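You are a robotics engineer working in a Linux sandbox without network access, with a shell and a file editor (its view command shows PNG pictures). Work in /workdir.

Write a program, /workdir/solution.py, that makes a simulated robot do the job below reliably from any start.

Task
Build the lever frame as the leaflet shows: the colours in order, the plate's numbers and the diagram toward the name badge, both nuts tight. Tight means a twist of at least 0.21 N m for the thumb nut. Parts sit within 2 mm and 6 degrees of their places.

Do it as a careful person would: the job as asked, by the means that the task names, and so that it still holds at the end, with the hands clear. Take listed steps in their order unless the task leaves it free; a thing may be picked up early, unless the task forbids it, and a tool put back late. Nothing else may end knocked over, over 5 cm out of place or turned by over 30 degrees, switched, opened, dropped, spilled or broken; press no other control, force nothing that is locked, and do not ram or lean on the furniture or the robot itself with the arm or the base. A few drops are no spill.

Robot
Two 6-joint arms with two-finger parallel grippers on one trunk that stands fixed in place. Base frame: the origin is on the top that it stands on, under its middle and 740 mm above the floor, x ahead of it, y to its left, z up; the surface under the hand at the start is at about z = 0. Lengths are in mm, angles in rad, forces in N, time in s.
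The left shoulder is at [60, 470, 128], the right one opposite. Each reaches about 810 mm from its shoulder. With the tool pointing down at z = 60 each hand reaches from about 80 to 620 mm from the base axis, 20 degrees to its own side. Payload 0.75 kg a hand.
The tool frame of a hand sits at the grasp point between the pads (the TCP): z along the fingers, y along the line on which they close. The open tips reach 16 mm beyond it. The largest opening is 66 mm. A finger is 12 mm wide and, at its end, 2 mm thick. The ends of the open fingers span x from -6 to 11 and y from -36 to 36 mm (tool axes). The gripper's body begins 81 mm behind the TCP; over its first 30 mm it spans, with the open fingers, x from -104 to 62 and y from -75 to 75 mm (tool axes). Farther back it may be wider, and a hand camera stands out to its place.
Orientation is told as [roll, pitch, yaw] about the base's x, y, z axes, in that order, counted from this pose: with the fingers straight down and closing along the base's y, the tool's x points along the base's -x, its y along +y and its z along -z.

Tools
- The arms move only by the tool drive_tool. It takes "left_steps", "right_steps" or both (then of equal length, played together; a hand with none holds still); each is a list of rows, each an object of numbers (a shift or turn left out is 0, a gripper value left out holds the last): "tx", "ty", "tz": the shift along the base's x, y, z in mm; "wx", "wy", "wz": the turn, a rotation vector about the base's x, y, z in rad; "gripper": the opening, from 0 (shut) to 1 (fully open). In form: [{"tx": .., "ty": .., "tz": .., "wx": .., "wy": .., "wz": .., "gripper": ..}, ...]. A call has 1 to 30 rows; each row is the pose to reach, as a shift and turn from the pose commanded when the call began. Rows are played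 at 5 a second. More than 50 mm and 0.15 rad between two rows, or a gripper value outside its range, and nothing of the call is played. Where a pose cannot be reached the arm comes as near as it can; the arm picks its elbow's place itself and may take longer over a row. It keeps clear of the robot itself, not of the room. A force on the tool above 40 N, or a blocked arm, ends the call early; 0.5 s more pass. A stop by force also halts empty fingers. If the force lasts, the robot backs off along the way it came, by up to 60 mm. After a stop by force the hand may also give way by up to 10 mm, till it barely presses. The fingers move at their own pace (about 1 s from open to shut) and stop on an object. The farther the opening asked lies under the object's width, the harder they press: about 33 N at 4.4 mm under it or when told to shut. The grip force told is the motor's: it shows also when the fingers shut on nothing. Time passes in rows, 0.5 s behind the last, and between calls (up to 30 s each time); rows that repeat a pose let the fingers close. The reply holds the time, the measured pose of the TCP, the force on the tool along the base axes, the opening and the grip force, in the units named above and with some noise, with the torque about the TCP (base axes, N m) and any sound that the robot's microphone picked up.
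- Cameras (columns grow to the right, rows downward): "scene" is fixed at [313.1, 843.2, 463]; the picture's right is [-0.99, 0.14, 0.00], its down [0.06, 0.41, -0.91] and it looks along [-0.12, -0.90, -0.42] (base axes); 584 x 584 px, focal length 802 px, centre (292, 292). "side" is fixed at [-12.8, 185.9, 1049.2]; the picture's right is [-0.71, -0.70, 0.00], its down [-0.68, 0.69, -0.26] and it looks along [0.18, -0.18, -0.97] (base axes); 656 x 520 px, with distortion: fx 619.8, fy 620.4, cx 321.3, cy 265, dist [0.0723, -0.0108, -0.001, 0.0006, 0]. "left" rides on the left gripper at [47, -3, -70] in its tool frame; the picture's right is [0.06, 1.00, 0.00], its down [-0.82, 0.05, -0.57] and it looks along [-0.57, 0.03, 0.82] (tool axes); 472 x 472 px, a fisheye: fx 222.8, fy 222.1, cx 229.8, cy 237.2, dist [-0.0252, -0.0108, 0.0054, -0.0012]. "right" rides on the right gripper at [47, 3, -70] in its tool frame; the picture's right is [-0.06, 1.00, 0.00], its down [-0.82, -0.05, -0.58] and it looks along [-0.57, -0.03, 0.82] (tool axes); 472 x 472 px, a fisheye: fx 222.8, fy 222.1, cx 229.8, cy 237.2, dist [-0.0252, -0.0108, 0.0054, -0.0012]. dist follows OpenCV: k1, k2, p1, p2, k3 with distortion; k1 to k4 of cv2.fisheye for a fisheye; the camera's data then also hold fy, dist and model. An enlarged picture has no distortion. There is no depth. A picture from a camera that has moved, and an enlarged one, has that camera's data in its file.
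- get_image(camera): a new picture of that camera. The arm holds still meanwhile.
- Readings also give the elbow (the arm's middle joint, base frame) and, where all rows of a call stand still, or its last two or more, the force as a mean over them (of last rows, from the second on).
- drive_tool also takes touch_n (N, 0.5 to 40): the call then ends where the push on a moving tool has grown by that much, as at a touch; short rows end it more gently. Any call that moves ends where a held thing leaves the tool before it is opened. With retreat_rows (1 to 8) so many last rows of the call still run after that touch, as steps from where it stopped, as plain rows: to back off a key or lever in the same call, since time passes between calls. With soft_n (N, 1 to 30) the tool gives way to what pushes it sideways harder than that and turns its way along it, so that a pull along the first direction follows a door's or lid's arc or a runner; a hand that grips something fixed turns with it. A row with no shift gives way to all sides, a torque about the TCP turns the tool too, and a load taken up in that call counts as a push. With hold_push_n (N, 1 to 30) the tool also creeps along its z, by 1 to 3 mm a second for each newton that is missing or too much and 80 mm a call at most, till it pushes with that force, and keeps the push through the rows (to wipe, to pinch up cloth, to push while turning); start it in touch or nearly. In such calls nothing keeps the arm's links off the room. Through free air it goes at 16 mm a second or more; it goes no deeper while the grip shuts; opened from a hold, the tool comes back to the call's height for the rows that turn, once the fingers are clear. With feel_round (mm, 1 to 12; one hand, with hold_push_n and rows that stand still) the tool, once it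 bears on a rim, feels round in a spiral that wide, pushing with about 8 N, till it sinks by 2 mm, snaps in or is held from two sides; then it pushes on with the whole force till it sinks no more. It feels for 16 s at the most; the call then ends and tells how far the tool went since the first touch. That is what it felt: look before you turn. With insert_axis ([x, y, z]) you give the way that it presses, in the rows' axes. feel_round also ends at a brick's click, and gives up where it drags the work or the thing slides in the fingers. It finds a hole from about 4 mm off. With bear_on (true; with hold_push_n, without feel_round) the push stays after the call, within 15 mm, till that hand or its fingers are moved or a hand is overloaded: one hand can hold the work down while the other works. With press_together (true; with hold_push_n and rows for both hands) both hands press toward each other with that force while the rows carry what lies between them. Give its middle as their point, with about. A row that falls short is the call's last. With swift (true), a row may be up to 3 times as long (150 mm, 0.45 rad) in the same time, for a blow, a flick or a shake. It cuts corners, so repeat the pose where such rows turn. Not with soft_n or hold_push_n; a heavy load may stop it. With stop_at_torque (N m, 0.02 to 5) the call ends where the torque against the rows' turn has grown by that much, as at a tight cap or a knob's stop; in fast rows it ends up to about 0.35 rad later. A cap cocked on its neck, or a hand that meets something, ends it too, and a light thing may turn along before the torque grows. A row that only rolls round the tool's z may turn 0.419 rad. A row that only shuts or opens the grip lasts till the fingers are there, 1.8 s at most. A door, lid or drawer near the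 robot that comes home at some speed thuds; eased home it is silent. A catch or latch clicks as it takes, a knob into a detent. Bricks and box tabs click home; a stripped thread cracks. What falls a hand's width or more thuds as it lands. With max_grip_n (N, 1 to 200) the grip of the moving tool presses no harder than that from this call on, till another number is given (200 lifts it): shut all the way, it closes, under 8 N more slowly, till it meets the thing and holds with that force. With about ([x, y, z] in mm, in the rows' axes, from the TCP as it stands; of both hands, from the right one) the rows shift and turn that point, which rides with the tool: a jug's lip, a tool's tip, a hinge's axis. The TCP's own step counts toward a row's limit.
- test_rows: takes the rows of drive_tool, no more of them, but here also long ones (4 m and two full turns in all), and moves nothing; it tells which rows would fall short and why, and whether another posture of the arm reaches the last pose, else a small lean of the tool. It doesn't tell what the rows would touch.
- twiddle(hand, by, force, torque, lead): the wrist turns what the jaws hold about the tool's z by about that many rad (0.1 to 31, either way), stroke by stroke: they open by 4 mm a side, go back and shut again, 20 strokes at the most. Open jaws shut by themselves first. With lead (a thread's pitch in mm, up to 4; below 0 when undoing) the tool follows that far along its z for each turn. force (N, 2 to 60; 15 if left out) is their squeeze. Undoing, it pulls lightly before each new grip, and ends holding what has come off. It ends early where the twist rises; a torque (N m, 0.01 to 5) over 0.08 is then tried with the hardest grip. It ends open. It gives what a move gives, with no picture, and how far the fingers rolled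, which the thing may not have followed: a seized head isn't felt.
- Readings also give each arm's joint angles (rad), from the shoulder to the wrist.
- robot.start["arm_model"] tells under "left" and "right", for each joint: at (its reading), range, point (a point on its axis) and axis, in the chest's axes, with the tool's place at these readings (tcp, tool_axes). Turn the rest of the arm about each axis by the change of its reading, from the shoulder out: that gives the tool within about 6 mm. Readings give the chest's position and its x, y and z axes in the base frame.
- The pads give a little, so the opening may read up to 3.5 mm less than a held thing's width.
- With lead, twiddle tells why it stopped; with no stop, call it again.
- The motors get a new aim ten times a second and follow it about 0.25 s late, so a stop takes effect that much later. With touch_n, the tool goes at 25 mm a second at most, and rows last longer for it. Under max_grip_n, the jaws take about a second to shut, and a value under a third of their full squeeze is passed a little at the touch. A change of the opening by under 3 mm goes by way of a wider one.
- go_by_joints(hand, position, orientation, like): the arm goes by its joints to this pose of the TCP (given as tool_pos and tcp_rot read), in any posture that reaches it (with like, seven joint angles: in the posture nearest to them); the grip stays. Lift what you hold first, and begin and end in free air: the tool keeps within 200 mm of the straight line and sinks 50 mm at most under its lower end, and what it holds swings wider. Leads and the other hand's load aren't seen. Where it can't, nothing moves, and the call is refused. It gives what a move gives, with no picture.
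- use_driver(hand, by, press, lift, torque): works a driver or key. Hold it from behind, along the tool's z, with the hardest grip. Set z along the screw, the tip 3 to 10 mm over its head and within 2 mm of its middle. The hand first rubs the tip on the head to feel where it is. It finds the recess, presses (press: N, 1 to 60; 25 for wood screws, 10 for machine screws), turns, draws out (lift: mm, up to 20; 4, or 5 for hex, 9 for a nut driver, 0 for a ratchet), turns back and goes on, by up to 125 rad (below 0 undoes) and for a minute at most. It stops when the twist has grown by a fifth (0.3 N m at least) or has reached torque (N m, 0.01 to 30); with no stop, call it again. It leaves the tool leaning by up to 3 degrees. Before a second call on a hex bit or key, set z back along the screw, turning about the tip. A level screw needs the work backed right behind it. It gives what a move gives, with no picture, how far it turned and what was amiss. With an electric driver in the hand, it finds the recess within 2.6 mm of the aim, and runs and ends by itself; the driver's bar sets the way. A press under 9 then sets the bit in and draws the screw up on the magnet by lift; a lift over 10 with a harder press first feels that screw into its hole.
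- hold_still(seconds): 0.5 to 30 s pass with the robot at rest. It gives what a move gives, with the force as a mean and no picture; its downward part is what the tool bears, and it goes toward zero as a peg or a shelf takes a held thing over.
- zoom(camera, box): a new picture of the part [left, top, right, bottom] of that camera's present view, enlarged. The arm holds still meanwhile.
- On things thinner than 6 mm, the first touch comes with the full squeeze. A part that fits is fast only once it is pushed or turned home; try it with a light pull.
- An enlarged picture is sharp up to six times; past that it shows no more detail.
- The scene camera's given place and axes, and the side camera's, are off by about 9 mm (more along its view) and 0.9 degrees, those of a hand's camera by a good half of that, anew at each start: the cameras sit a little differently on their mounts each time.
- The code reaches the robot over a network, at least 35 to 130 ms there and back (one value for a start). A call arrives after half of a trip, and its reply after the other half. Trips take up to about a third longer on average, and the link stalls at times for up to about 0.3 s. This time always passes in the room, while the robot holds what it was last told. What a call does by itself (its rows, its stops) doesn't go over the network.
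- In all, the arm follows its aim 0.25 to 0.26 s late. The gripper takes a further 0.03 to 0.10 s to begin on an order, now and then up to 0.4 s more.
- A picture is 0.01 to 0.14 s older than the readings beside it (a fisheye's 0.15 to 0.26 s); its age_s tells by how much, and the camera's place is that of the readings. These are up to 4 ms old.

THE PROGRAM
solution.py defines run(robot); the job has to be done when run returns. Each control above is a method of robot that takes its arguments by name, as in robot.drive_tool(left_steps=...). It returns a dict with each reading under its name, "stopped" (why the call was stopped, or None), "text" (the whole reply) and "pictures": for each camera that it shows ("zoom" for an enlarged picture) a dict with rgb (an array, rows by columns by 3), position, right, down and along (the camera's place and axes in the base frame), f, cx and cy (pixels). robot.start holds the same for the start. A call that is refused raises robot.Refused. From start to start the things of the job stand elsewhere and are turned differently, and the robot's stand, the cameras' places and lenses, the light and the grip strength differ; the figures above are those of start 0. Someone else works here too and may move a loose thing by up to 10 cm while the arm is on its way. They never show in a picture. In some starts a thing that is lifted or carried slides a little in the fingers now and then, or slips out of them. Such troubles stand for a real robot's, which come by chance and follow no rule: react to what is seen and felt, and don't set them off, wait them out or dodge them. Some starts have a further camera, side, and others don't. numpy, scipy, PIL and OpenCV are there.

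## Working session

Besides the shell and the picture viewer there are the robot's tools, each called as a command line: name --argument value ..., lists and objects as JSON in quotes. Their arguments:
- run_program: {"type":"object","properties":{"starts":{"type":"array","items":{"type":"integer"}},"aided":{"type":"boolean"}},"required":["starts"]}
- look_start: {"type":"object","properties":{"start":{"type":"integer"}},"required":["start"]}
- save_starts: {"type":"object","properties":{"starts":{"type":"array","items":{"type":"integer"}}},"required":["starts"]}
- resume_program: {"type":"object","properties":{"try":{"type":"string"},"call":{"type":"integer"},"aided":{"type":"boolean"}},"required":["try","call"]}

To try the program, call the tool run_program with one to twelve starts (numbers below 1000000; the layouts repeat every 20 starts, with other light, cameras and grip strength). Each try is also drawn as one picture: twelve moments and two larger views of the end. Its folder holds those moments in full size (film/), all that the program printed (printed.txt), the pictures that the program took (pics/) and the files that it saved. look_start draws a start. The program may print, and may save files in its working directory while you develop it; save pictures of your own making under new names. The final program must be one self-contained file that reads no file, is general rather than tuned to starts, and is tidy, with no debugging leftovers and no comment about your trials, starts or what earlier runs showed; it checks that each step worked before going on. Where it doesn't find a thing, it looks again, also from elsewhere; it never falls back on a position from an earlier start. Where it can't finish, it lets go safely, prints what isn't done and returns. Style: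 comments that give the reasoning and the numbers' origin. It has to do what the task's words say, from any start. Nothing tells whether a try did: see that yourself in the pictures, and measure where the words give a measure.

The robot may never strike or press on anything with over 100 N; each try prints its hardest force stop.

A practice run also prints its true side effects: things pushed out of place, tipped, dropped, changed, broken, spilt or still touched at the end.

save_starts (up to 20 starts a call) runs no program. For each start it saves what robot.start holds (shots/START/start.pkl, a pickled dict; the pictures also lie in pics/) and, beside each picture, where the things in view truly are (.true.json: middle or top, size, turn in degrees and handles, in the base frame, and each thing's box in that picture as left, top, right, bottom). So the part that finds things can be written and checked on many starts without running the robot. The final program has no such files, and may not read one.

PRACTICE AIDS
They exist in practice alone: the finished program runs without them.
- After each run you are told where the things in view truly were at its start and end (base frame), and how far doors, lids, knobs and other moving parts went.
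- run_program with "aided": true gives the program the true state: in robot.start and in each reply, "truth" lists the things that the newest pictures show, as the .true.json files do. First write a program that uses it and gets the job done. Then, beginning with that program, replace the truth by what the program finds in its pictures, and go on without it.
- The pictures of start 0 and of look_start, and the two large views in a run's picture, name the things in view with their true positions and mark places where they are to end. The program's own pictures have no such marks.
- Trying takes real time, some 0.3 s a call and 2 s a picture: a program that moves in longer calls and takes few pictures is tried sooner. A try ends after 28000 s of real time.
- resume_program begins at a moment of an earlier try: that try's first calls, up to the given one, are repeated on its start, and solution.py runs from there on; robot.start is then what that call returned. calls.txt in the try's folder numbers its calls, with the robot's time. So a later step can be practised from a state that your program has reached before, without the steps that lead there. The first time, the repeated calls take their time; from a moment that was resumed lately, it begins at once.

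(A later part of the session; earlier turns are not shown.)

View /workdir/v/a.png

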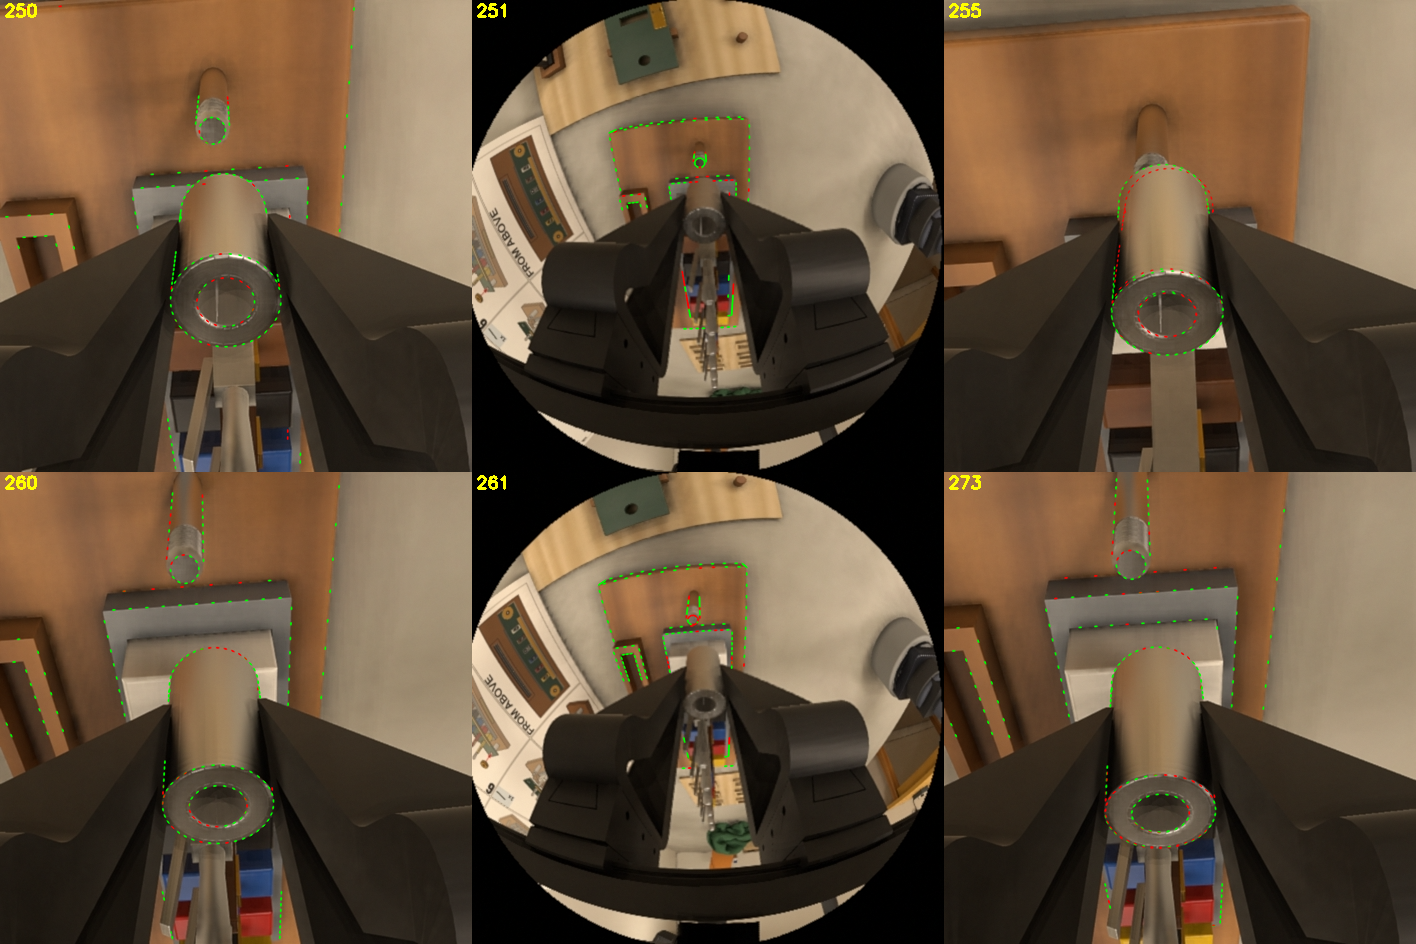

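```bash
cd /workdir && ls && wc -l src/*.py && grep -n "HOLDS" -A28 src/p6_handle.py | head -90
```

```text
b1.py
b2.py
b3.py
b4.py
b5.py
base_fit.pkl
build.py
bundle.py
dev.py
e.py
ed.py
ff.py
fitbase.py
fitbase2.py
fitfing.py
fitkin.py
fitlever.py
lev2.pkl
lev2.py
lg.sh
lib0.py
lint.py
mock.py
mocks.sh
mont.py
mv.py
obs0.5.pkl
obs0.pkl
ov.sh
pics
poses_v.pkl
runs
shots
solution.py
src
src_old1
src_old10
src_old2
src_old3
src_old4
src_old5
src_old6
src_old7
src_old8
src_old9
start0
starts.txt
t1.py
t10.py
t11.py
t12.py
t13.py
t14.py
t15.py
t2.py
t20.py
t21.py
t22.py
t23.py
t24.py
t3.py
t30.py
t31.py
t32.py
t33.py
t34.py
t35.py
t36.py
t4.py
t5.py
t6.py
t7.py
t8.py
t9.py
t_paint.py
ta.py
tb.py
tc.py
tr.py
v
vis0.py
     2 src/dev_a.py
     2 src/dev_b.py
     6 src/dev_c.py
    29 src/dev_close.py
    58 src/dev_d.py
    59 src/dev_e.py
    37 src/dev_lever.py
    14 src/dev_settle.py
    11 src/dev_small.py
    18 src/dev_survey.py
   115 src/hooks.py
   407 src/p1_geom.py
   339 src/p2_vision.py
   316 src/p3_arm.py
   156 src/p4_bench.py
   443 src/p5_watch.py
   357 src/p6_handle.py
   311 src/p7_steps.py
  2680 total
8:HOLDS = {
9-    LEVER: (hand_at(0, PAD_X - 2, 97, QUARTER), 6),
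10-    PILLAR: (hand_at(PAD_X, 0, TIPS + 12), 18),
11-    # Off its middle, so that the camera comes down beyond the last lever. Leaning, the hand also
12-    # gets that lever's handle between the two bars that lie 73 mm behind the TCP, 30 mm apart.
13-    PLATE: (pose((57, 0, 0), (0, 0.13, 0)) @ hand_at(0, 0, TIPS - 6, np.pi), 50),
14-    NUT: (hand_at(PAD_X, 0, TIPS + 2.5), 29),
15-    # It hangs from its middle; the hand leans, or the wrist would not reach as far as the groove.
16-    DIAGRAM: (pose((15, 0, DIAGRAM_TOP - 4), (0, 0.5, 0)) @ hand_at(0, 0, 0, np.pi), 5)}
17-# Where else the fingertips can take a shape: a point of it, and each yaw with the width there.
18-PINCHES = {
19-    LEVER: ((0, -2, 55), [(0, 11), (QUARTER, 6), (np.pi, 11), (-QUARTER, 6)]),
20-    PILLAR: ((0, 0, 22), [(yaw, 18) for yaw in TWELVE]),
21-    PLATE: ((0, 0, 3), [(0, 50), (np.pi, 50)]),
22-    NUT: ((0, 0, 9), [(yaw, 29) for yaw in TWELVE]),
23-    DIAGRAM: ((0, 0, DIAGRAM_TOP - 15), [(0, 5), (np.pi, 5)])}
24-# How a part that cannot be stood up at once is laid on the table.
25-TOPPLED = {LEVER: [pose((-17 * s, 0, 8.9), (0, s * QUARTER, 0)) for s in (1, -1)]
26-           + [pose((0, 17 * s, 21.8), (s * QUARTER, 0, 0)) for s in (1, -1)],
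27-           PILLAR: [pose((-17, 0, 8.95), (0, QUARTER, 0))],
28-           NUT: [pose((-9, 0, 14.5), (0, QUARTER, 0)), pose((0, 0, NUT_TOP), (np.pi, 0, 0))]}
29-# Spots on the bare strip of table between the robot and the work; both hands reach the first ones.
30-SPARE_SPOTS = [(165, 15), (150, -50), (150, 80), (135, 150), (135, -100), (110, 210), (110, -170),
31-               (110, 280), (110, -250), (95, 100), (95, -70)]
32-
33-
34-def holds(shape):
35:    tool, width = HOLDS[shape]
36-    yaws = TWELVE if shape in ROUND_SHAPES else [0]
37-    return [(standing(0, 0, 0, yaw) @ tool, width) for yaw in yaws]
38-
39-
40-def pinches(shape, leans):
41-    """Makeshift holds, with the hand at these leans and the tips 5 mm beyond the point."""
42-    point, sides = PINCHES[shape]
43-    tool = hand_at(PAD_X, 0, TIPS - 5)
44-    # Fingers that come from the side of a lever's foot take it higher up, so as to miss its block.
45-    higher = 40 * (shape is LEVER) * np.maximum(np.abs(leans) - QUARTER, 0)
46-    return [(standing(*point, yaw) @ pose((0, 0, z), (0, lean, 0)) @ tool, width)
47-            for yaw, width in sides for lean, z in zip(leans, higher)]
48-
49-
50-@functools.cache
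51-def grasps_by_rank(shape):
52-    """First the holds for fitting. Then those that can stand the part on the table: at 0.8 rad the
53-    hand leans as much on taking a lying part as on standing it up. Last, those that only move it,
54-    or lay a nut that is upside down on its side without the hand's cameras meeting the table."""
55-    standing_up = pinches(shape, (0.1, -0.1, 0.35, -0.35, 0.8, -0.8, 0.92, -0.92))
56-    standing_up = [pinch for pinch in standing_up if headroom(pose((-200, 0, 0)) @ pinch[0]) > 2]
57-    others = pinches(shape, (1.25, -1.25, QUARTER, -QUARTER, 1.95, -1.95, 2.22, 2.35, -2.35, -2.48))
58-    if shape is PLATE:                          # its ends may stick out from a tight spot
59-        others = [(pose((x, 0, 0)) @ pinch, width)
60-                  for x in (-112, 112) for pinch, width in standing_up]
61-    return holds(shape), standing_up, others
62-
63-
--
315:                off = difference(self.hold(arm), HOLDS[part.shape][0])
316-                if np.linalg.norm(off[:3]) < 20 and np.linalg.norm(off[3:]) < 0.2:
317-                    return self.park(self.other(arm))
318-            for hand in self.arms:
319-                if self.load(hand):
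320-                    self.set_down(hand, arm if part.carrier is hand else hand)
321-            self.find([part])
322-            upside_down = part.shape is PLATE and tilt_of(part.pose) > 2.5
323-            if not (self.turn_over(part) if upside_down else self.take(arm, part)):
324-                self.make_way(arm, part)
325-            elif upside_down:
326-                self.check_frame()
327-        raise Trouble(f"the {arm.side} hand gets no good hold of the {part.name}")
328-
329-    def free_fingers(self, arm):
330-        """Notes what has become of the hand's load, and backs the hand off, open if it is empty."""
331-        arm.note(self.robot.hold_still(seconds=0.5))
332-        load = self.load(arm)
333-        if load and arm.gap < 1.5:
334-            self.forget(load, fell=True)
335-        elif load and abs(arm.gap - load.width) > 3:
336-            load.fell = True
337-        if not self.load(arm) and arm.gap < WIDEST - 10:
338-            arm.grip(arm.gap + 10)
339-        self.back_off(arm)
340-
341-    def recover(self, part):
342-        """After a mishap with this part: frees the hands, and looks at what may have moved."""
343-        for arm in sorted(self.arms, key=lambda arm: not self.load(arm)):
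```

```bash
cd /workdir && cat src/p6_handle.py
```

```text
# ----------------------------------------------------------------------------------------------
# Taking a part, however it has come to lie, and getting over mishaps
# ----------------------------------------------------------------------------------------------

TWELVE = np.arange(12) * np.pi / 6
# The hold for fitting a shape: the tool's pose in its axes, and its width between the fingers.
HOLDS = {
    LEVER: (hand_at(0, PAD_X - 2, 97, QUARTER), 6),
    PILLAR: (hand_at(PAD_X, 0, TIPS + 12), 18),
    # Off its middle, so that the camera comes down beyond the last lever. Leaning, the hand also
    # gets that lever's handle between the two bars that lie 73 mm behind the TCP, 30 mm apart.
    PLATE: (pose((57, 0, 0), (0, 0.13, 0)) @ hand_at(0, 0, TIPS - 6, np.pi), 50),
    NUT: (hand_at(PAD_X, 0, TIPS + 2.5), 29),
    # It hangs from its middle; the hand leans, or the wrist would not reach as far as the groove.
    DIAGRAM: (pose((15, 0, DIAGRAM_TOP - 4), (0, 0.5, 0)) @ hand_at(0, 0, 0, np.pi), 5)}
# Where else the fingertips can take a shape: a point of it, and each yaw with the width there.
PINCHES = {
    LEVER: ((0, -2, 55), [(0, 11), (QUARTER, 6), (np.pi, 11), (-QUARTER, 6)]),
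    PILLAR: ((0, 0, 22), [(yaw, 18) for yaw in TWELVE]),
    PLATE: ((0, 0, 3), [(0, 50), (np.pi, 50)]),
    NUT: ((0, 0, 9), [(yaw, 29) for yaw in TWELVE]),
    DIAGRAM: ((0, 0, DIAGRAM_TOP - 15), [(0, 5), (np.pi, 5)])}
# How a part that cannot be stood up at once is laid on the table.
TOPPLED = {LEVER: [pose((-17 * s, 0, 8.9), (0, s * QUARTER, 0)) for s in (1, -1)]
           + [pose((0, 17 * s, 21.8), (s * QUARTER, 0, 0)) for s in (1, -1)],
           PILLAR: [pose((-17, 0, 8.95), (0, QUARTER, 0))],
           NUT: [pose((-9, 0, 14.5), (0, QUARTER, 0)), pose((0, 0, NUT_TOP), (np.pi, 0, 0))]}
# Spots on the bare strip of table between the robot and the work; both hands reach the first ones.
SPARE_SPOTS = [(165, 15), (150, -50), (150, 80), (135, 150), (135, -100), (110, 210), (110, -170),
               (110, 280), (110, -250), (95, 100), (95, -70)]


def holds(shape):
    tool, width = HOLDS[shape]
    yaws = TWELVE if shape in ROUND_SHAPES else [0]
    return [(standing(0, 0, 0, yaw) @ tool, width) for yaw in yaws]


def pinches(shape, leans):
    """Makeshift holds, with the hand at these leans and the tips 5 mm beyond the point."""
    point, sides = PINCHES[shape]
    tool = hand_at(PAD_X, 0, TIPS - 5)
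    # Fingers that come from the side of a lever's foot take it higher up, so as to miss its block.
    higher = 40 * (shape is LEVER) * np.maximum(np.abs(leans) - QUARTER, 0)
    return [(standing(*point, yaw) @ pose((0, 0, z), (0, lean, 0)) @ tool, width)
            for yaw, width in sides for lean, z in zip(leans, higher)]


@functools.cache
def grasps_by_rank(shape):
    """First the holds for fitting. Then those that can stand the part on the table: at 0.8 rad the
    hand leans as much on taking a lying part as on standing it up. Last, those that only move it,
    or lay a nut that is upside down on its side without the hand's cameras meeting the table."""
    standing_up = pinches(shape, (0.1, -0.1, 0.35, -0.35, 0.8, -0.8, 0.92, -0.92))
    standing_up = [pinch for pinch in standing_up if headroom(pose((-200, 0, 0)) @ pinch[0]) > 2]
    others = pinches(shape, (1.25, -1.25, QUARTER, -QUARTER, 1.95, -1.95, 2.22, 2.35, -2.35, -2.48))
    if shape is PLATE:                          # its ends may stick out from a tight spot
        others = [(pose((x, 0, 0)) @ pinch, width)
                  for x in (-112, 112) for pinch, width in standing_up]
    return holds(shape), standing_up, others


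def sinking(shape, place, tool, width):
    """How deep the fingertips would go into the table or board that a shape lies on, if it does."""
    floor = heights(shape, place).min()
    tips = corners(tool, span(5, PAD_X), span(width / 2), [TIPS])
    return floor - tips[:, 2].min() if floor < PLATE_REST - 6 else -np.inf


class Handling(Watch):
    def worth(self, arm, tool, gap, part, least):
        """How handy this pose of the hand is; -inf if it leans too far or lacks the least room."""
        if tool[2, 2] > -0.55 or abs(tool[2, 1]) > 0.4:
            return -np.inf
        room = self.room(arm, tool, gap, (part, self.other(arm)))       # that one will step aside
        if room <= least:
            return -np.inf
        return min(room, 12) - 3 * abs(roll_of(tool)) - 8 * tool[2, 2] - 30 * abs(tool[2, 1])

    def choose(self, arm, part, place, grasps, least=-3):
        """The handiest of these grasps of a part at place, with its width and the fingers' opening.

        The hand may seem to graze things by 3 mm, since its shape is drawn that much too large."""
        if part.shape is PLATE:                 # but a finger that is held up misses its thin edge
            least = max(least, 2)
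        # The fingers open 22 mm wider than the part; in a tight spot, as between two levers, 10 mm.
        for spare, room in ((22, max(least, 1)), (10, least)):
            options = []
            for grasp, width in grasps:
                tool, opening = place @ grasp, min(width + spare, WIDEST)
                tool = raised(tool, max(0, sinking(part.shape, place, tool, width)))
                if all(apart(tool, other, None, 10) for other in self.spoiled):
                    worth = self.worth(arm, tool, opening, part, room)
                    options.append((worth, tool, width, opening))
            for worth, tool, width, opening in sorted(options, key=lambda option: -option[0]):
                if worth > -np.inf and arm.reaches(tool) and arm.reaches(raised(tool, 50)):
                    return inverse(place) @ tool, width, opening
        return None

    def take(self, arm, part, ranks=3):
        """Picks a part up by the best grasp, with this hand if it can, and returns which did."""
        places = [part.pose]
        if part.shape is PILLAR and tilt_of(part.pose) > 1:             # its two ends are alike
            places.append(part.pose @ pose((0, 0, PILLAR_TOP), (np.pi, 0, 0)))
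        for rank, grasps in enumerate(grasps_by_rank(part.shape)[:ranks]):
            # A hand that is only to hand the plate on takes it by its middle, where it balances.
            hands = [arm] if rank == 0 and part.shape is PLATE else [arm, self.other(arm)]
            for hand, place in itertools.product(hands, places):
                choice = self.choose(hand, part, place, grasps)
                if choice:
                    part.pose = place
                    self.grasp(hand, part, *choice)
                    here = hand.pose
                    hand.move(raised(here, 16), pace=6, rest=0)     # gently off its peg or rim
                    hand.move(self.in_the_clear(hand, raised(here, 32), hand.gap), pace=20)
                    return hand
        return None

    def grasp(self, arm, part, grasp, width, opening):
        self.park(self.other(arm))
        over = heights(part.shape, part.pose).max() - apply(part.pose @ grasp, (0, 0, TIPS))[2]
        above = self.in_the_clear(arm, raised(part.pose @ grasp, over + 18), opening)
        self.travel(arm, above, opening)
        if self.glance(arm, part).support <= 0.55:
            self.miss(part, "is not where it was")
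        tool = part.pose @ grasp
        # Tips that may meet what the part lies on take aim above it, and go down gently.
        gently = tilt_of(part.pose) > 0.02 or sinking(part.shape, part.pose, tool, width) > -2
        aim = raised(tool, 6 * gently)
        self.spoiled += [tool] * int(gently)
        arm.move(raised(tool, arm.pose[2, 3] - tool[2, 3]), aim, pace=12)
        arm.settle(aim, 0.9)
        if gently:
            arm.move(tool, touching=True, pace=2)
            arm.settle(tool, 1.5, height=12, turn=0.1, tries=2)
        arm.grip(0)
        say('gap', arm.gap, np.round(xyzw(inverse(tool) @ arm.pose), 1))
        if not width - 3.5 < arm.gap < width + 2:           # the pads give by up to 3.5 mm
            self.miss(part, f"is {width} mm wide, but the fingers closed to {arm.gap:.0f} mm")
        part.width, part.origin = arm.gap, part.pose
        self.spoiled.clear()
        part.goes_with(arm)
        # The fingers draw the part into their middle.
        part.local[1, 3] -= apply(part.local, apply(grasp, (0, 0, TIPS)))[1]

    def hold(self, arm):
        """The tool's pose in the axes of the part that it holds."""
        part = self.load(arm)
        grasp = inverse(part.local)
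        if part.shape in ROUND_SHAPES:          # however a round part is turned, the hand is not
            grasp = standing(0, 0, 0, -roll_of(grasp)) @ grasp
        return grasp

    def let_go(self, arm, wider, rise):
        self.load(arm).goes_with(None)
        arm.grip(min(arm.gap + wider, WIDEST))
        if rise:
            arm.move(raised(arm.pose, rise), pace=12)

    def spare_place(self, arm, taker, spots):
        """Where to put the held part, upright if it can be, so that taker gets a better hold."""
        part = self.load(arm)
        fitting, standing_up, _ = grasps_by_rank(part.shape)
        rests = [(np.eye(4), fitting)]
        rests += [(rest, standing_up) for rest in [np.eye(4)] + TOPPLED.get(part.shape, [])]
        grasp = self.hold(arm)
        for rest, wanted in rests:
            if part.shape in ROUND_SHAPES and abs(rest[2, 2]) < 0.5:    # any side of it will do
                sides = [rest @ standing(0, 0, 0, yaw) for yaw in TWELVE]
                rest = min(sides, key=lambda side: (side @ grasp)[2, 2])
            for spot in spots:
                places = [standing(*spot, 0, yaw) @ rest for yaw in TWELVE]
                places = [place for place in places if apart(place, part.origin, part.shape, 12)]
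                options = [(self.worth(arm, raised(place @ grasp, 8), arm.gap + 16, None, 7), place)
                           for place in places]
                for worth, place in sorted(options, key=lambda option: -option[0]):
                    if worth > -np.inf and arm.reaches(place @ grasp):
                        part.carrier, local = None, part.local
                        fits = not taker or self.choose(taker, part, place, wanted, 4)
                        part.carrier, part.local = arm, local
                        if fits and self.way(arm, raised(place @ grasp, 35), arm.gap, 6):
                            return place
                        if fits:
                            break
        raise Trouble(f"there is no room to put the {part.name} down")

    def set_down(self, arm, taker, spots=SPARE_SPOTS):
        """With no taker the part is only to be got rid of, and goes down by touch alone."""
        part = self.load(arm)
        self.park(self.other(arm))
        place = self.spare_place(arm, taker, spots)

        def at(z):
            return raised(place, z) @ self.hold(arm)

        self.travel(arm, at(35))
        if taker:
            self.sight(arm)
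            arm.move(at(5), pace=12)
            arm.settle(at(5), 2, tries=2)
        for z in [-1.5] if taker else range(27, -2, -4):
            arm.move(at(z), touching=True, pace=2)
            if arm.pose[2, 3] > at(z)[2, 3] + 4:
                break
        top = heights(part.shape, place).max() - apply(arm.pose, (0, 0, TIPS))[2]
        self.let_go(arm, 16, max(top, 0) + 25)
        part.pose = pose((*(part.pose - place)[:2, 3], 0)) @ place
        if part.fell or tilt_of(place) > 0.1:   # it may have rolled or toppled
            self.forget(part, fell=True)

    def turn_over(self, plate):
        """Pinched lightly at one end, the plate swings in the fingers. So it is lifted, carried
        hanging to the bare strip, and laid down on its other face. Returns whether it could be."""
        def held(end, yaw, swing):
            pads = standing(124 * end, 0, 2, yaw)
            return pads @ pose(turn=(0, swing, 0)) @ hand_at(PAD_X, 0, TIPS - 2)

        def free(arm, tool):
            return arm.reaches(tool) and self.room(arm, tool, WIDEST, (plate, self.other(arm))) > 0

        others = [(part.shape, part.pose) for part in self.known if part is not plate]
        others.append((TRUNK, np.eye(4)))
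        places = [standing(*spot, 2, yaw) for spot in SPARE_SPOTS for yaw in (-QUARTER, QUARTER)]
        places = [place for place in places
                  if all(clearance(PLATE, place, *other) > 10 for other in others)]
        for place, arm, end, yaw in itertools.product(places, self.arms[::-1], (1, -1), (0, np.pi)):
            # The hand comes down in an arc round the plate's foot, 260 mm from the pads.
            arc = [place @ pose((260 * end * (np.sin(a) - 1), 0, 260 * np.cos(a)))
                   @ held(end, yaw, 0) for a in np.linspace(0, QUARTER, 16)]
            if all(free(arm, tool) for tool in [raised(arc[0], 25)] + arc[::5]):
                choice = self.choose(arm, plate, plate.pose, [(held(end, yaw, np.pi), 50)])
                if choice and free(arm, raised(plate.pose @ choice[0], 290)):
                    break
        else:
            return False
        self.grasp(arm, plate, *choice)
        try:
            arm.play([arm.aim], 0, squeeze=8)
            arm.move(hand_at(*raised(arm.pose, 290)[:3, 3], roll_of(arm.pose)), pace=12)
            plate.local = inverse(held(end, yaw, end * np.cos(yaw) * QUARTER))
            self.travel(arm, raised(arc[0], 25))
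            arm.move(arc[0], pace=6)
            arm.move(*arc, touching=True, pace=15)
            plate.pose = place
        finally:
            self.let_go(arm, 16, 30)
            self.forget(plate, fell=True)
        return True

    def pull_clear(self, plate):
        """Within 25 mm of the base, the levers keep the open hand from the plate. So the fingers
        shut, lean back, dip into a slot, and drag it toward the robot. Returns whether they did."""
        place, pull = inverse(self.base.pose) @ plate.pose, pose((-40, 0, 0))
        others = [(part.shape, part.pose) for part in self.known if part not in (plate, self.base)]
        if (place[1, 3] > -55 or abs(place[2, 2]) < 0.7
                or clearance(PLATE, place, BASE, np.eye(4)) > 25
                or any(clearance(PLATE, pull @ plate.pose, *other) < 3 for other in others)):
            return False

        def stroke(x, lean):
            """Its two ends. The hand stands up as it goes, to keep off the robot's column."""
            slot = corners(plate.pose, [x], span(12), (0, PLATE_TOP))
            tips = standing(*slot.mean(0)[:2], 0.5, wrap(yaw_of(plate.pose) + QUARTER, np.pi))
            ends = (raised(tips, slot[:, 2].min()), lean), (pull @ tips, lean - 0.25)
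            return [end @ pose(turn=(0, -angle, 0)) @ hand_at(PAD_X, 0, TIPS)
                    for end, angle in ends]

        for x, lean, arm in itertools.product(sorted(SOCKET_X, key=abs), (0.38, 0.5), self.arms):
            ends = [raised(end, z) for end in stroke(x, lean) for z in (35, 5)]
            if all(arm.reaches(end) and self.room(arm, end, 0, (plate, self.other(arm))) > 3
                   for end in ends):
                self.park(self.other(arm))
                self.travel(arm, ends[0], 0)
                if self.glance(arm, plate).support > 0.55:
                    dipped, pulled = stroke(x, lean)
                    arm.move(raised(dipped, 14), pace=10)
                    arm.settle(raised(dipped, 14), 1)
                    arm.move(dipped, touching=True, pace=2, rest=2)
                    say('dipped', np.round(xyzw(inverse(dipped) @ arm.pose), 1), arm.force)
                    arm.move(pulled, touching=True, pace=3)
                    arm.move(raised(arm.pose, 40), pace=10)
                self.forget(plate, fell=True)
                return True
        return False

    def loose_neighbours(self, part, within):
        """The parts near this one that are neither held nor fitted, the nearest first."""
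        def distance(other):
            return clearance(part.shape, part.pose, other.shape, other.pose)

        loose = [other for other in self.known if not (other.carrier or other in (part, self.base))]
        return sorted((other for other in loose if distance(other) < within), key=distance)

    def make_way(self, arm, part):
        """The hand is 160 mm wide, so to get at a part among others it puts the nearest aside."""
        self.spoiled.clear()
        if part.shape is PLATE and self.pull_clear(part):
            return
        spots = sorted(SPARE_SPOTS, key=lambda spot: -np.linalg.norm(spot - part.pose[:2, 3]))
        for other in self.loose_neighbours(part, 110):
            hand = other.shape is not PLATE and self.take(arm, other, ranks=1)
            if hand:
                self.set_down(hand, hand, spots)
                if tilt_of(part.pose) > 0.1:    # it may have leaned on that one
                    self.forget(part)
                return
        self.miss(part, "lies where no hand can get at it")

    def fetch(self, arm, part):
        """Gets the part into this hand, in the hold for fitting it. If it lies out of the hand's
        reach, as the left stud's parts do, or has toppled, it goes by way of the table."""
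        for _ in range(9):
            if part.carrier is arm:
                off = difference(self.hold(arm), HOLDS[part.shape][0])
                if np.linalg.norm(off[:3]) < 20 and np.linalg.norm(off[3:]) < 0.2:
                    return self.park(self.other(arm))
            for hand in self.arms:
                if self.load(hand):
                    self.set_down(hand, arm if part.carrier is hand else hand)
            self.find([part])
            upside_down = part.shape is PLATE and tilt_of(part.pose) > 2.5
            if not (self.turn_over(part) if upside_down else self.take(arm, part)):
                self.make_way(arm, part)
            elif upside_down:
                self.check_frame()
        raise Trouble(f"the {arm.side} hand gets no good hold of the {part.name}")

    def free_fingers(self, arm):
        """Notes what has become of the hand's load, and backs the hand off, open if it is empty."""
        arm.note(self.robot.hold_still(seconds=0.5))
        load = self.load(arm)
        if load and arm.gap < 1.5:
            self.forget(load, fell=True)
        elif load and abs(arm.gap - load.width) > 3:
            load.fell = True
        if not self.load(arm) and arm.gap < WIDEST - 10:
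            arm.grip(arm.gap + 10)
        self.back_off(arm)

    def recover(self, part):
        """After a mishap with this part: frees the hands, and looks at what may have moved."""
        for arm in sorted(self.arms, key=lambda arm: not self.load(arm)):
            self.free_fingers(arm)
        if self.base not in self.known:
            self.find_base()
        for arm in self.arms:
            if self.load(arm) and self.load(arm).fell:
                self.set_down(arm, None)
        # What fell may have knocked others over, and the stop for it comes some 130 mm late.
        near = [] if part.carrier else self.loose_neighbours(part, 200 if part.fell else 80)
        for arm, _ in itertools.islice(self.lookouts(part.pose[:2, 3]), bool(near)):
            for other in near:
                if 0 < self.glance(arm, other).support <= 0.4:
                    self.forget(other, part.fell)
        self.find([part], self.parts)
        self.check_frame()
```

```bash
cd /workdir && cat src/p7_steps.py
```

```text
# ----------------------------------------------------------------------------------------------
# The leaflet's steps
# ----------------------------------------------------------------------------------------------

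STAR = np.arange(7) * 6 * np.pi / 7
THREAD_START = 65.0             # a nut slides this far down its stud before the thread takes it
LEDGE = 57.5                    # under its thread the stud is thicker, and a hole can catch there
STROKE = np.pi / 6              # either way; any farther and the fingers meet the end lever
# The wrist's own friction reads as 0.02 to 0.07 N m, and the hardest grip slips at 0.35 to 0.5.
SEATED = 0.135                  # N m: more than a free nut takes
TIGHT = 0.33                    # N m: the 0.21 asked, that friction, and twice the reading's noise


class Job(Handling):
    def dip_in(self, arm, eye, part, seat, corner, mouth, lean, way):
        """Sockets and groove have under 0.5 mm of play and no chamfer; the arm is good to 1 mm. So
        the part leans, dips its lowest corner in, slides it into the mouth's corner, and stands up.

        way: the corner's places, in mm inward of and above the mouth's, and the lean's share."""
        inward, mark = -np.sign(corner), apply(seat, mouth)

        def at(x, y, z, share):
            shift = np.add(mouth, [x * inward[0], y * inward[1], z])
            dipped = pose(shift, share * np.radians(lean))
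            return self.base.pose @ seat @ dipped @ pose(np.negative(corner)) @ self.hold(arm)

        self.travel(arm, at(*way[0]))
        if eye is not arm:
            in_front = pose((-60, -85, 225), (0.7, 0, 0)) @ hand_at(0, 0, 0, QUARTER)
            self.travel(eye, self.base.pose @ in_front, WIDEST)
            self.sight(arm, mark, eye)
        for _ in range(4):
            arm.move(at(2, 2, 9, 1), pace=10)
            self.sight(arm, mark, eye)
            arm.move(at(2, 2, 3, 1), pace=5)
            arm.settle(at(2, 2, 3, 1), 0.8, apply(part.local, corner),
                       turn=0.015 if eye is arm else 0.008)
            arm.move(*[at(*place) for place in way[1:]], at(-0.5, -0.5, -mouth[2] - 0.5, 0),
                     touching=True, pace=1.5)
            self.sight(arm, mark, eye)
            say('SEAT', part.name, np.round(xyzw(inverse(self.base.pose @ seat) @ part.pose), 1))
            if self.height(part) < SLAB_TOP + 6:            # on the rim it would be 12 mm up
                self.let_go(arm, 9, 50)
                return self.confirm(eye, part, seat, 4)
            arm.move(at(0, 0, 6, 0), touching=True, pace=5)
        raise Trouble(f"the {part.name} does not go in")

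    def set_lever(self, lever, x):
        seat, lean = standing(x, ROW_Y, SLAB_TOP), (3, -4.5, 0)
        # The levers wait on the left, but the last socket may lie beyond the left arm's reach.
        farthest = self.base.pose @ seat @ pose((12, 0, 36), 0.5 * np.radians(lean))
        too_far = self.left.posture(farthest @ HOLDS[LEVER][0], 0.06) is None
        arm = self.right if too_far else self.left
        self.fetch(arm, lever)
        aside = 3 if any(other.fitted for other in self.levers[self.levers.index(lever):]) else 12
        way = [(aside, 0, 24, 0.5), (2, 2, -2.5, 1), (-2, -2, -5, 1), (-1.5, -1.5, -9, 0.5)]
        mouth = (-9.3, -22.3, GRID_TOP - SLAB_TOP)
        self.dip_in(arm, arm, lever, seat, (-9, -22, 0), mouth, lean, way)

    def set_diagram(self, diagram):
        """The hand that holds the diagram sees it edge-on, so the other one watches from the front.
        It swings in the fingers if its foot drags, so it goes to one wall after the other."""
        self.fetch(self.right, diagram)
        way = [(2, 0, 24, 0.5), (3, 2, -2.5, 1), (3, -2, -4, 1), (2, -0.3, -5, 1),
               (-2, -0.3, -6, 1), (-2, -0.5, -9, 0.9)]
        self.dip_in(self.right, self.left, diagram, standing(0, GROOVE_Y, SLAB_TOP), (80, 6, 0),
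                    (80.4, 6.4, GROOVE_TOP - SLAB_TOP), (-6, 3, 0), way)

    def over(self, arm, axis):
        """The hand's pose as a function of the held part's height on this axis of the base."""
        return lambda z, x=0, y=0: self.base.pose @ axis @ pose((x, y, z)) @ self.hold(arm)

    def push_past(self, arm, axis, height, radii):
        """Lowers the held part past a height at which it can catch, and returns whether it went.

        If it catches, it is stirred in a star, which crosses the middle from all sides."""
        part, at = self.load(arm), self.over(arm, axis)
        for radius in radii:
            star = [at(height - 4, radius * np.cos(a), radius * np.sin(a)) for a in STAR if radius]
            arm.move(*star, at(height - 7.5), touching=True, pace=1.7)
            self.sight(arm)
            say('PAST', height, radius, np.round(xyzw(inverse(self.base.pose @ axis) @ part.pose), 1), round(self.height(part) - height, 1))
            if self.height(part) < height - 2.5:
                return True
        return False

    def slip_on(self, arm, axis, top, mark, lookout):
        """Lines the held part's holes up over what ends at height top, and slips it on.

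        lookout: how far above and beside that the part is while the camera takes aim."""
        part, at = self.load(arm), self.over(arm, axis)
        for _ in range(5):
            arm.move(at(top + lookout[0], lookout[1]), pace=10)
            self.sight(arm, mark)
            arm.move(at(top + 3), pace=5)
            arm.settle(at(top + 3), 0.5, part.local[:3, 3],
                       turn=0.006 if part.shape is PLATE else 0.015)
            say('over', np.round(xyzw(inverse(self.base.pose @ axis) @ part.pose), 1))
            if self.push_past(arm, axis, top, (0, 2.5)):
                return
            arm.move(at(top + 6), touching=True, pace=5)
        raise Trouble(f"the {part.name} does not slip on")

    def pass_ledge(self, arm, axis):
        if not self.push_past(arm, axis, LEDGE, (0, 1.5, 2.5, 3.5)):
            raise Trouble(f"the {self.load(arm).name} catches on a stud")

    def stud(self, side):
        """The hand that works at a stud, and the stud's axes: its camera goes on the outer side."""
        arm = self.right if side > 0 else self.left
        return arm, standing(side * STUD_X, ROW_Y, 0, np.pi * (side > 0))

    def put_on_stud(self, part, side):
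        arm, stud = self.stud(side)
        self.fetch(arm, part)
        self.travel(arm, self.over(arm, stud)(STUD_TOP + 32, 12))
        # From 20 mm above and 12 mm aside, the camera sees the stud's top past the part.
        self.slip_on(arm, stud, STUD_TOP, apply(stud, (0, 0, STUD_TOP)), (20, 12))

    def set_pillar(self, pillar, side):
        arm, stud = self.stud(side)
        self.put_on_stud(pillar, side)
        self.pass_ledge(arm, stud)
        # Any lower and the hand's body would meet the end lever; the pillar slides down the rest.
        arm.move(self.over(arm, stud)(SLAB_TOP + 9), touching=True, pace=4)
        self.let_go(arm, 12, 45)
        self.confirm(arm, pillar, raised(stud, SLAB_TOP), 5)

    def slide_down(self, arm, axis, lowest):
        """A plate that rubs on the levers swings in the fingers and jams, so it goes down in
        stages, and is made level and lined up again before each."""
        plate, at = self.load(arm), self.over(arm, axis)
        for _ in range(10):
            height = self.height(plate)
            if height < lowest + 5:
                return
            arm.settle(at(height - 1), 0.7, plate.local[:3, 3], height=3, turn=0.008, tries=3)
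            arm.move(at(max(height - 15, lowest)), touching=True, pace=3)
            self.sight(arm)
            say('SLIDE', np.round(xyzw(inverse(self.base.pose @ axis) @ plate.pose), 1), round(self.height(plate), 1))
        raise Trouble("the plate sticks on the levers")

    def set_plate(self, plate):
        row = standing(0, ROW_Y, 0)
        handles = row @ pose((0, 1.5, 0))       # the middle of the levers' handles and catches
        if self.threaded(plate):                # a try has failed: take it near its higher end
            side = np.sign(plate.pose[2, 0]) or 1
            arm = self.stud(side)[0]
            self.grasp(arm, plate, hand_at(side * 95, 0, TIPS - 6, np.pi * (side > 0)), 50, WIDEST)
            self.sight(arm)
        else:
            side, arm = 1, self.right
            self.fetch(arm, plate)
            # Beside the levers the plate does not hide the base, and it can be made level again
            # if it has swung in the fingers.
            beside = functools.partial(self.over(arm, handles), HANDLE_TOP + 26, 0, -52)
            self.travel(arm, beside())
            self.sight(arm, (STUD_X, ROW_Y, STUD_TOP))
            arm.move(beside(), self.over(arm, handles)(HANDLE_TOP + 26), pace=10)
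        try:
            if self.height(plate) > HANDLE_TOP - 3:
                self.slip_on(arm, handles, HANDLE_TOP, None, (9, 0))
            self.slide_down(arm, handles, STUD_TOP + 12)
            if self.height(plate) > STUD_TOP - 3:
                self.slip_on(arm, row, STUD_TOP, (side * STUD_X, ROW_Y, STUD_TOP), (8, 0))
            self.pass_ledge(arm, row)
        except Trouble:
            if self.threaded(plate):            # pulled up askew, it would jam and lift the frame
                self.let_go(arm, 12, 0)
                self.forget(plate, fell=True)
            raise
        self.let_go(arm, 12, 95)
        self.confirm(arm, plate, raised(row, PLATE_Z), 3)

    def set_nut(self, nut, side):
        arm, stud = self.stud(side)
        x, y, z = (inverse(self.base.pose @ stud) @ nut.pose)[:3, 3]
        if nut.carrier in self.arms or np.hypot(x, y) > 5 or z > STUD_TOP - 3:
            self.put_on_stud(nut, side)
            self.let_go(arm, 11, 0)
            z = THREAD_START
        else:                                   # its thread may have taken, so it is not pulled off
            z = np.clip(z, NUT_Z, THREAD_START)
            self.park(self.other(arm))
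            above = self.base.pose @ stud @ raised(HOLDS[NUT][0], z + 25)
            self.travel(arm, self.in_the_clear(arm, above, 39), 39)
            arm.move(above, pace=10)
        self.tighten(arm, nut, stud, z + self.confirm(arm, nut, raised(stud, z), 4))

    def tighten(self, arm, nut, stud, z):
        """Runs the nut down with a light grip, which slips when it is home, and then tightens it.

        With a pitch of 1.25 mm it takes some 40 strokes; after every ten the hand aims anew."""
        def at(turn, height):
            tips = self.base.pose @ stud @ standing(0, 0, height, turn)
            return tips @ hand_at(PAD_X - 0.5, 0, TIPS)

        def run_down(tips):
            """Up to ten light strokes; whether the twist rose beyond the wrist's own friction."""
            aim = tips
            for _ in range(10):
                arm.twist(at(-STROKE, aim), grip=0, squeeze=12)
                say('   s', arm.torque, arm.gap, np.round(xyzw(inverse(at(-STROKE, tips)) @ arm.pose), 1))
                if arm.gap < 24:
                    raise Trouble("the nut is not between the fingers")
                if arm.torque > SEATED:
                    return True
                aim += 0.4 * difference(at(-STROKE, tips), arm.pose)[2]     # the hand creeps
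                arm.twist(at(STROKE, aim), grip=39)
            return False

        def pull_tight(tips):
            """One stroke with the hardest grip, in steps that add 0.07 N m to a seated nut."""
            for turn in np.arange(STROKE, -STROKE, -0.05):
                before = arm.torque
                arm.twist(at(turn, tips), grip=0 if turn == STROKE else None)
                say('   t', round(np.degrees(turn)), arm.torque, arm.gap, np.round(xyzw(inverse(at(turn, tips)) @ arm.pose), 1))
                if (before + arm.torque) / 2 > TIGHT:
                    return True
            return False

        home = False
        for _ in range(16):
            tips = max(z, NUT_Z + 4)
            arm.move(at(STROKE, tips), pace=5, grip=39)
            arm.settle(at(STROKE, tips), 0.7)
            felt = (pull_tight if home else run_down)(tips)
            arm.grip(39)
            if home and felt:
                arm.move(raised(at(0, tips), 25), pace=10)
                return self.confirm(arm, nut, raised(stud, NUT_Z), 3)
            arm.twist(at(0, tips))
            sunk = -self.confirm(arm, nut, raised(stud, z), 4)
            z -= sunk
            say('nut z', round(z, 1))
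            # The light grip may slip over the nut's corners unfelt, so its height counts as well:
            # ten strokes take a free nut down by 1.6 mm.
            home = not home and (felt or z < NUT_Z + 1.2 or sunk < 0.7)
        raise Trouble("the nut does not get tight")

    def take_stock(self):
        if self.base not in self.known:
            self.survey()
        self.known = [self.base]                # an earlier try may have mistaken a part
        self.find(self.levers)
        self.find([self.diagram, self.plate] + self.pillars + self.nuts)

    def steps(self):
        """The leaflet's steps in their order: each one's name, method, part and place."""
        steps = [(f"the {lever.name}", self.set_lever, lever, x)
                 for lever, x in zip(self.levers, SOCKET_X)]
        sides = (("left", -1), ("right", 1))
        for parts in (self.pillars, self.nuts):
            parts.sort(key=lambda part: -part.pose[1, 3])
        steps += [(f"the {name} pillar", self.set_pillar, pillar, side)
                  for pillar, (name, side) in zip(self.pillars, sides)]
        steps += [("the plate", self.set_plate, self.plate)]
        steps += [(f"the {name} nut", self.set_nut, nut, side)
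                  for nut, (name, side) in zip(self.nuts, sides)]
        return steps + [("the diagram", self.set_diagram, self.diagram)]

    def attempt(self, action, *arguments):
        """Returns the trouble that an action has run into, if any."""
        try:
            action(*arguments)
        except (Trouble, self.robot.Refused, ValueError) as trouble:
            print("Setback:", trouble)
            say('TROUBLE', trouble, report(self, *arguments[:1]))
            return trouble
        return None

    def manage(self, tries, action, *arguments):
        return any(self.attempt(action, *arguments) is None for _ in range(tries))

    def build(self, steps):
        """Works at the first step that is not done; after a mishap that may be an earlier one."""
        setbacks, troubled = collections.Counter(), None
        while (to_do := [step for step in steps if not step[2].fitted]) and setbacks[troubled] < 8:
            name, method, part, *place = to_do[0]
            if troubled:
                part, trouble = troubled, self.attempt(self.recover, troubled)
            else:
                trouble = self.attempt(method, part, *place)
                part.fitted = trouble is None
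                if part.fitted:
                    print("Fitted:", name)
            troubled = trouble and part
            if trouble:                         # a part is only called lost after many looks
                setbacks[part] += 3 if isinstance(trouble, Lost) else 1

    def withdraw(self):
        """Leaves both hands empty and clear of the work."""
        def empty(arm):
            self.free_fingers(arm)
            if self.load(arm):
                self.set_down(arm, None)

        for action, arm in itertools.product((empty, self.park), self.arms):
            self.manage(2, action, arm)


def run(robot):
    job = Job(robot)
    stocked = job.manage(3, job.take_stock)
    steps = job.steps()
    if stocked:
        job.build(steps)
    job.withdraw()
    undone = [name for name, _, part, *_ in steps if not part.fitted]
    print("Not done: " + ", ".join(undone) if undone else "The lever frame is built.")
```

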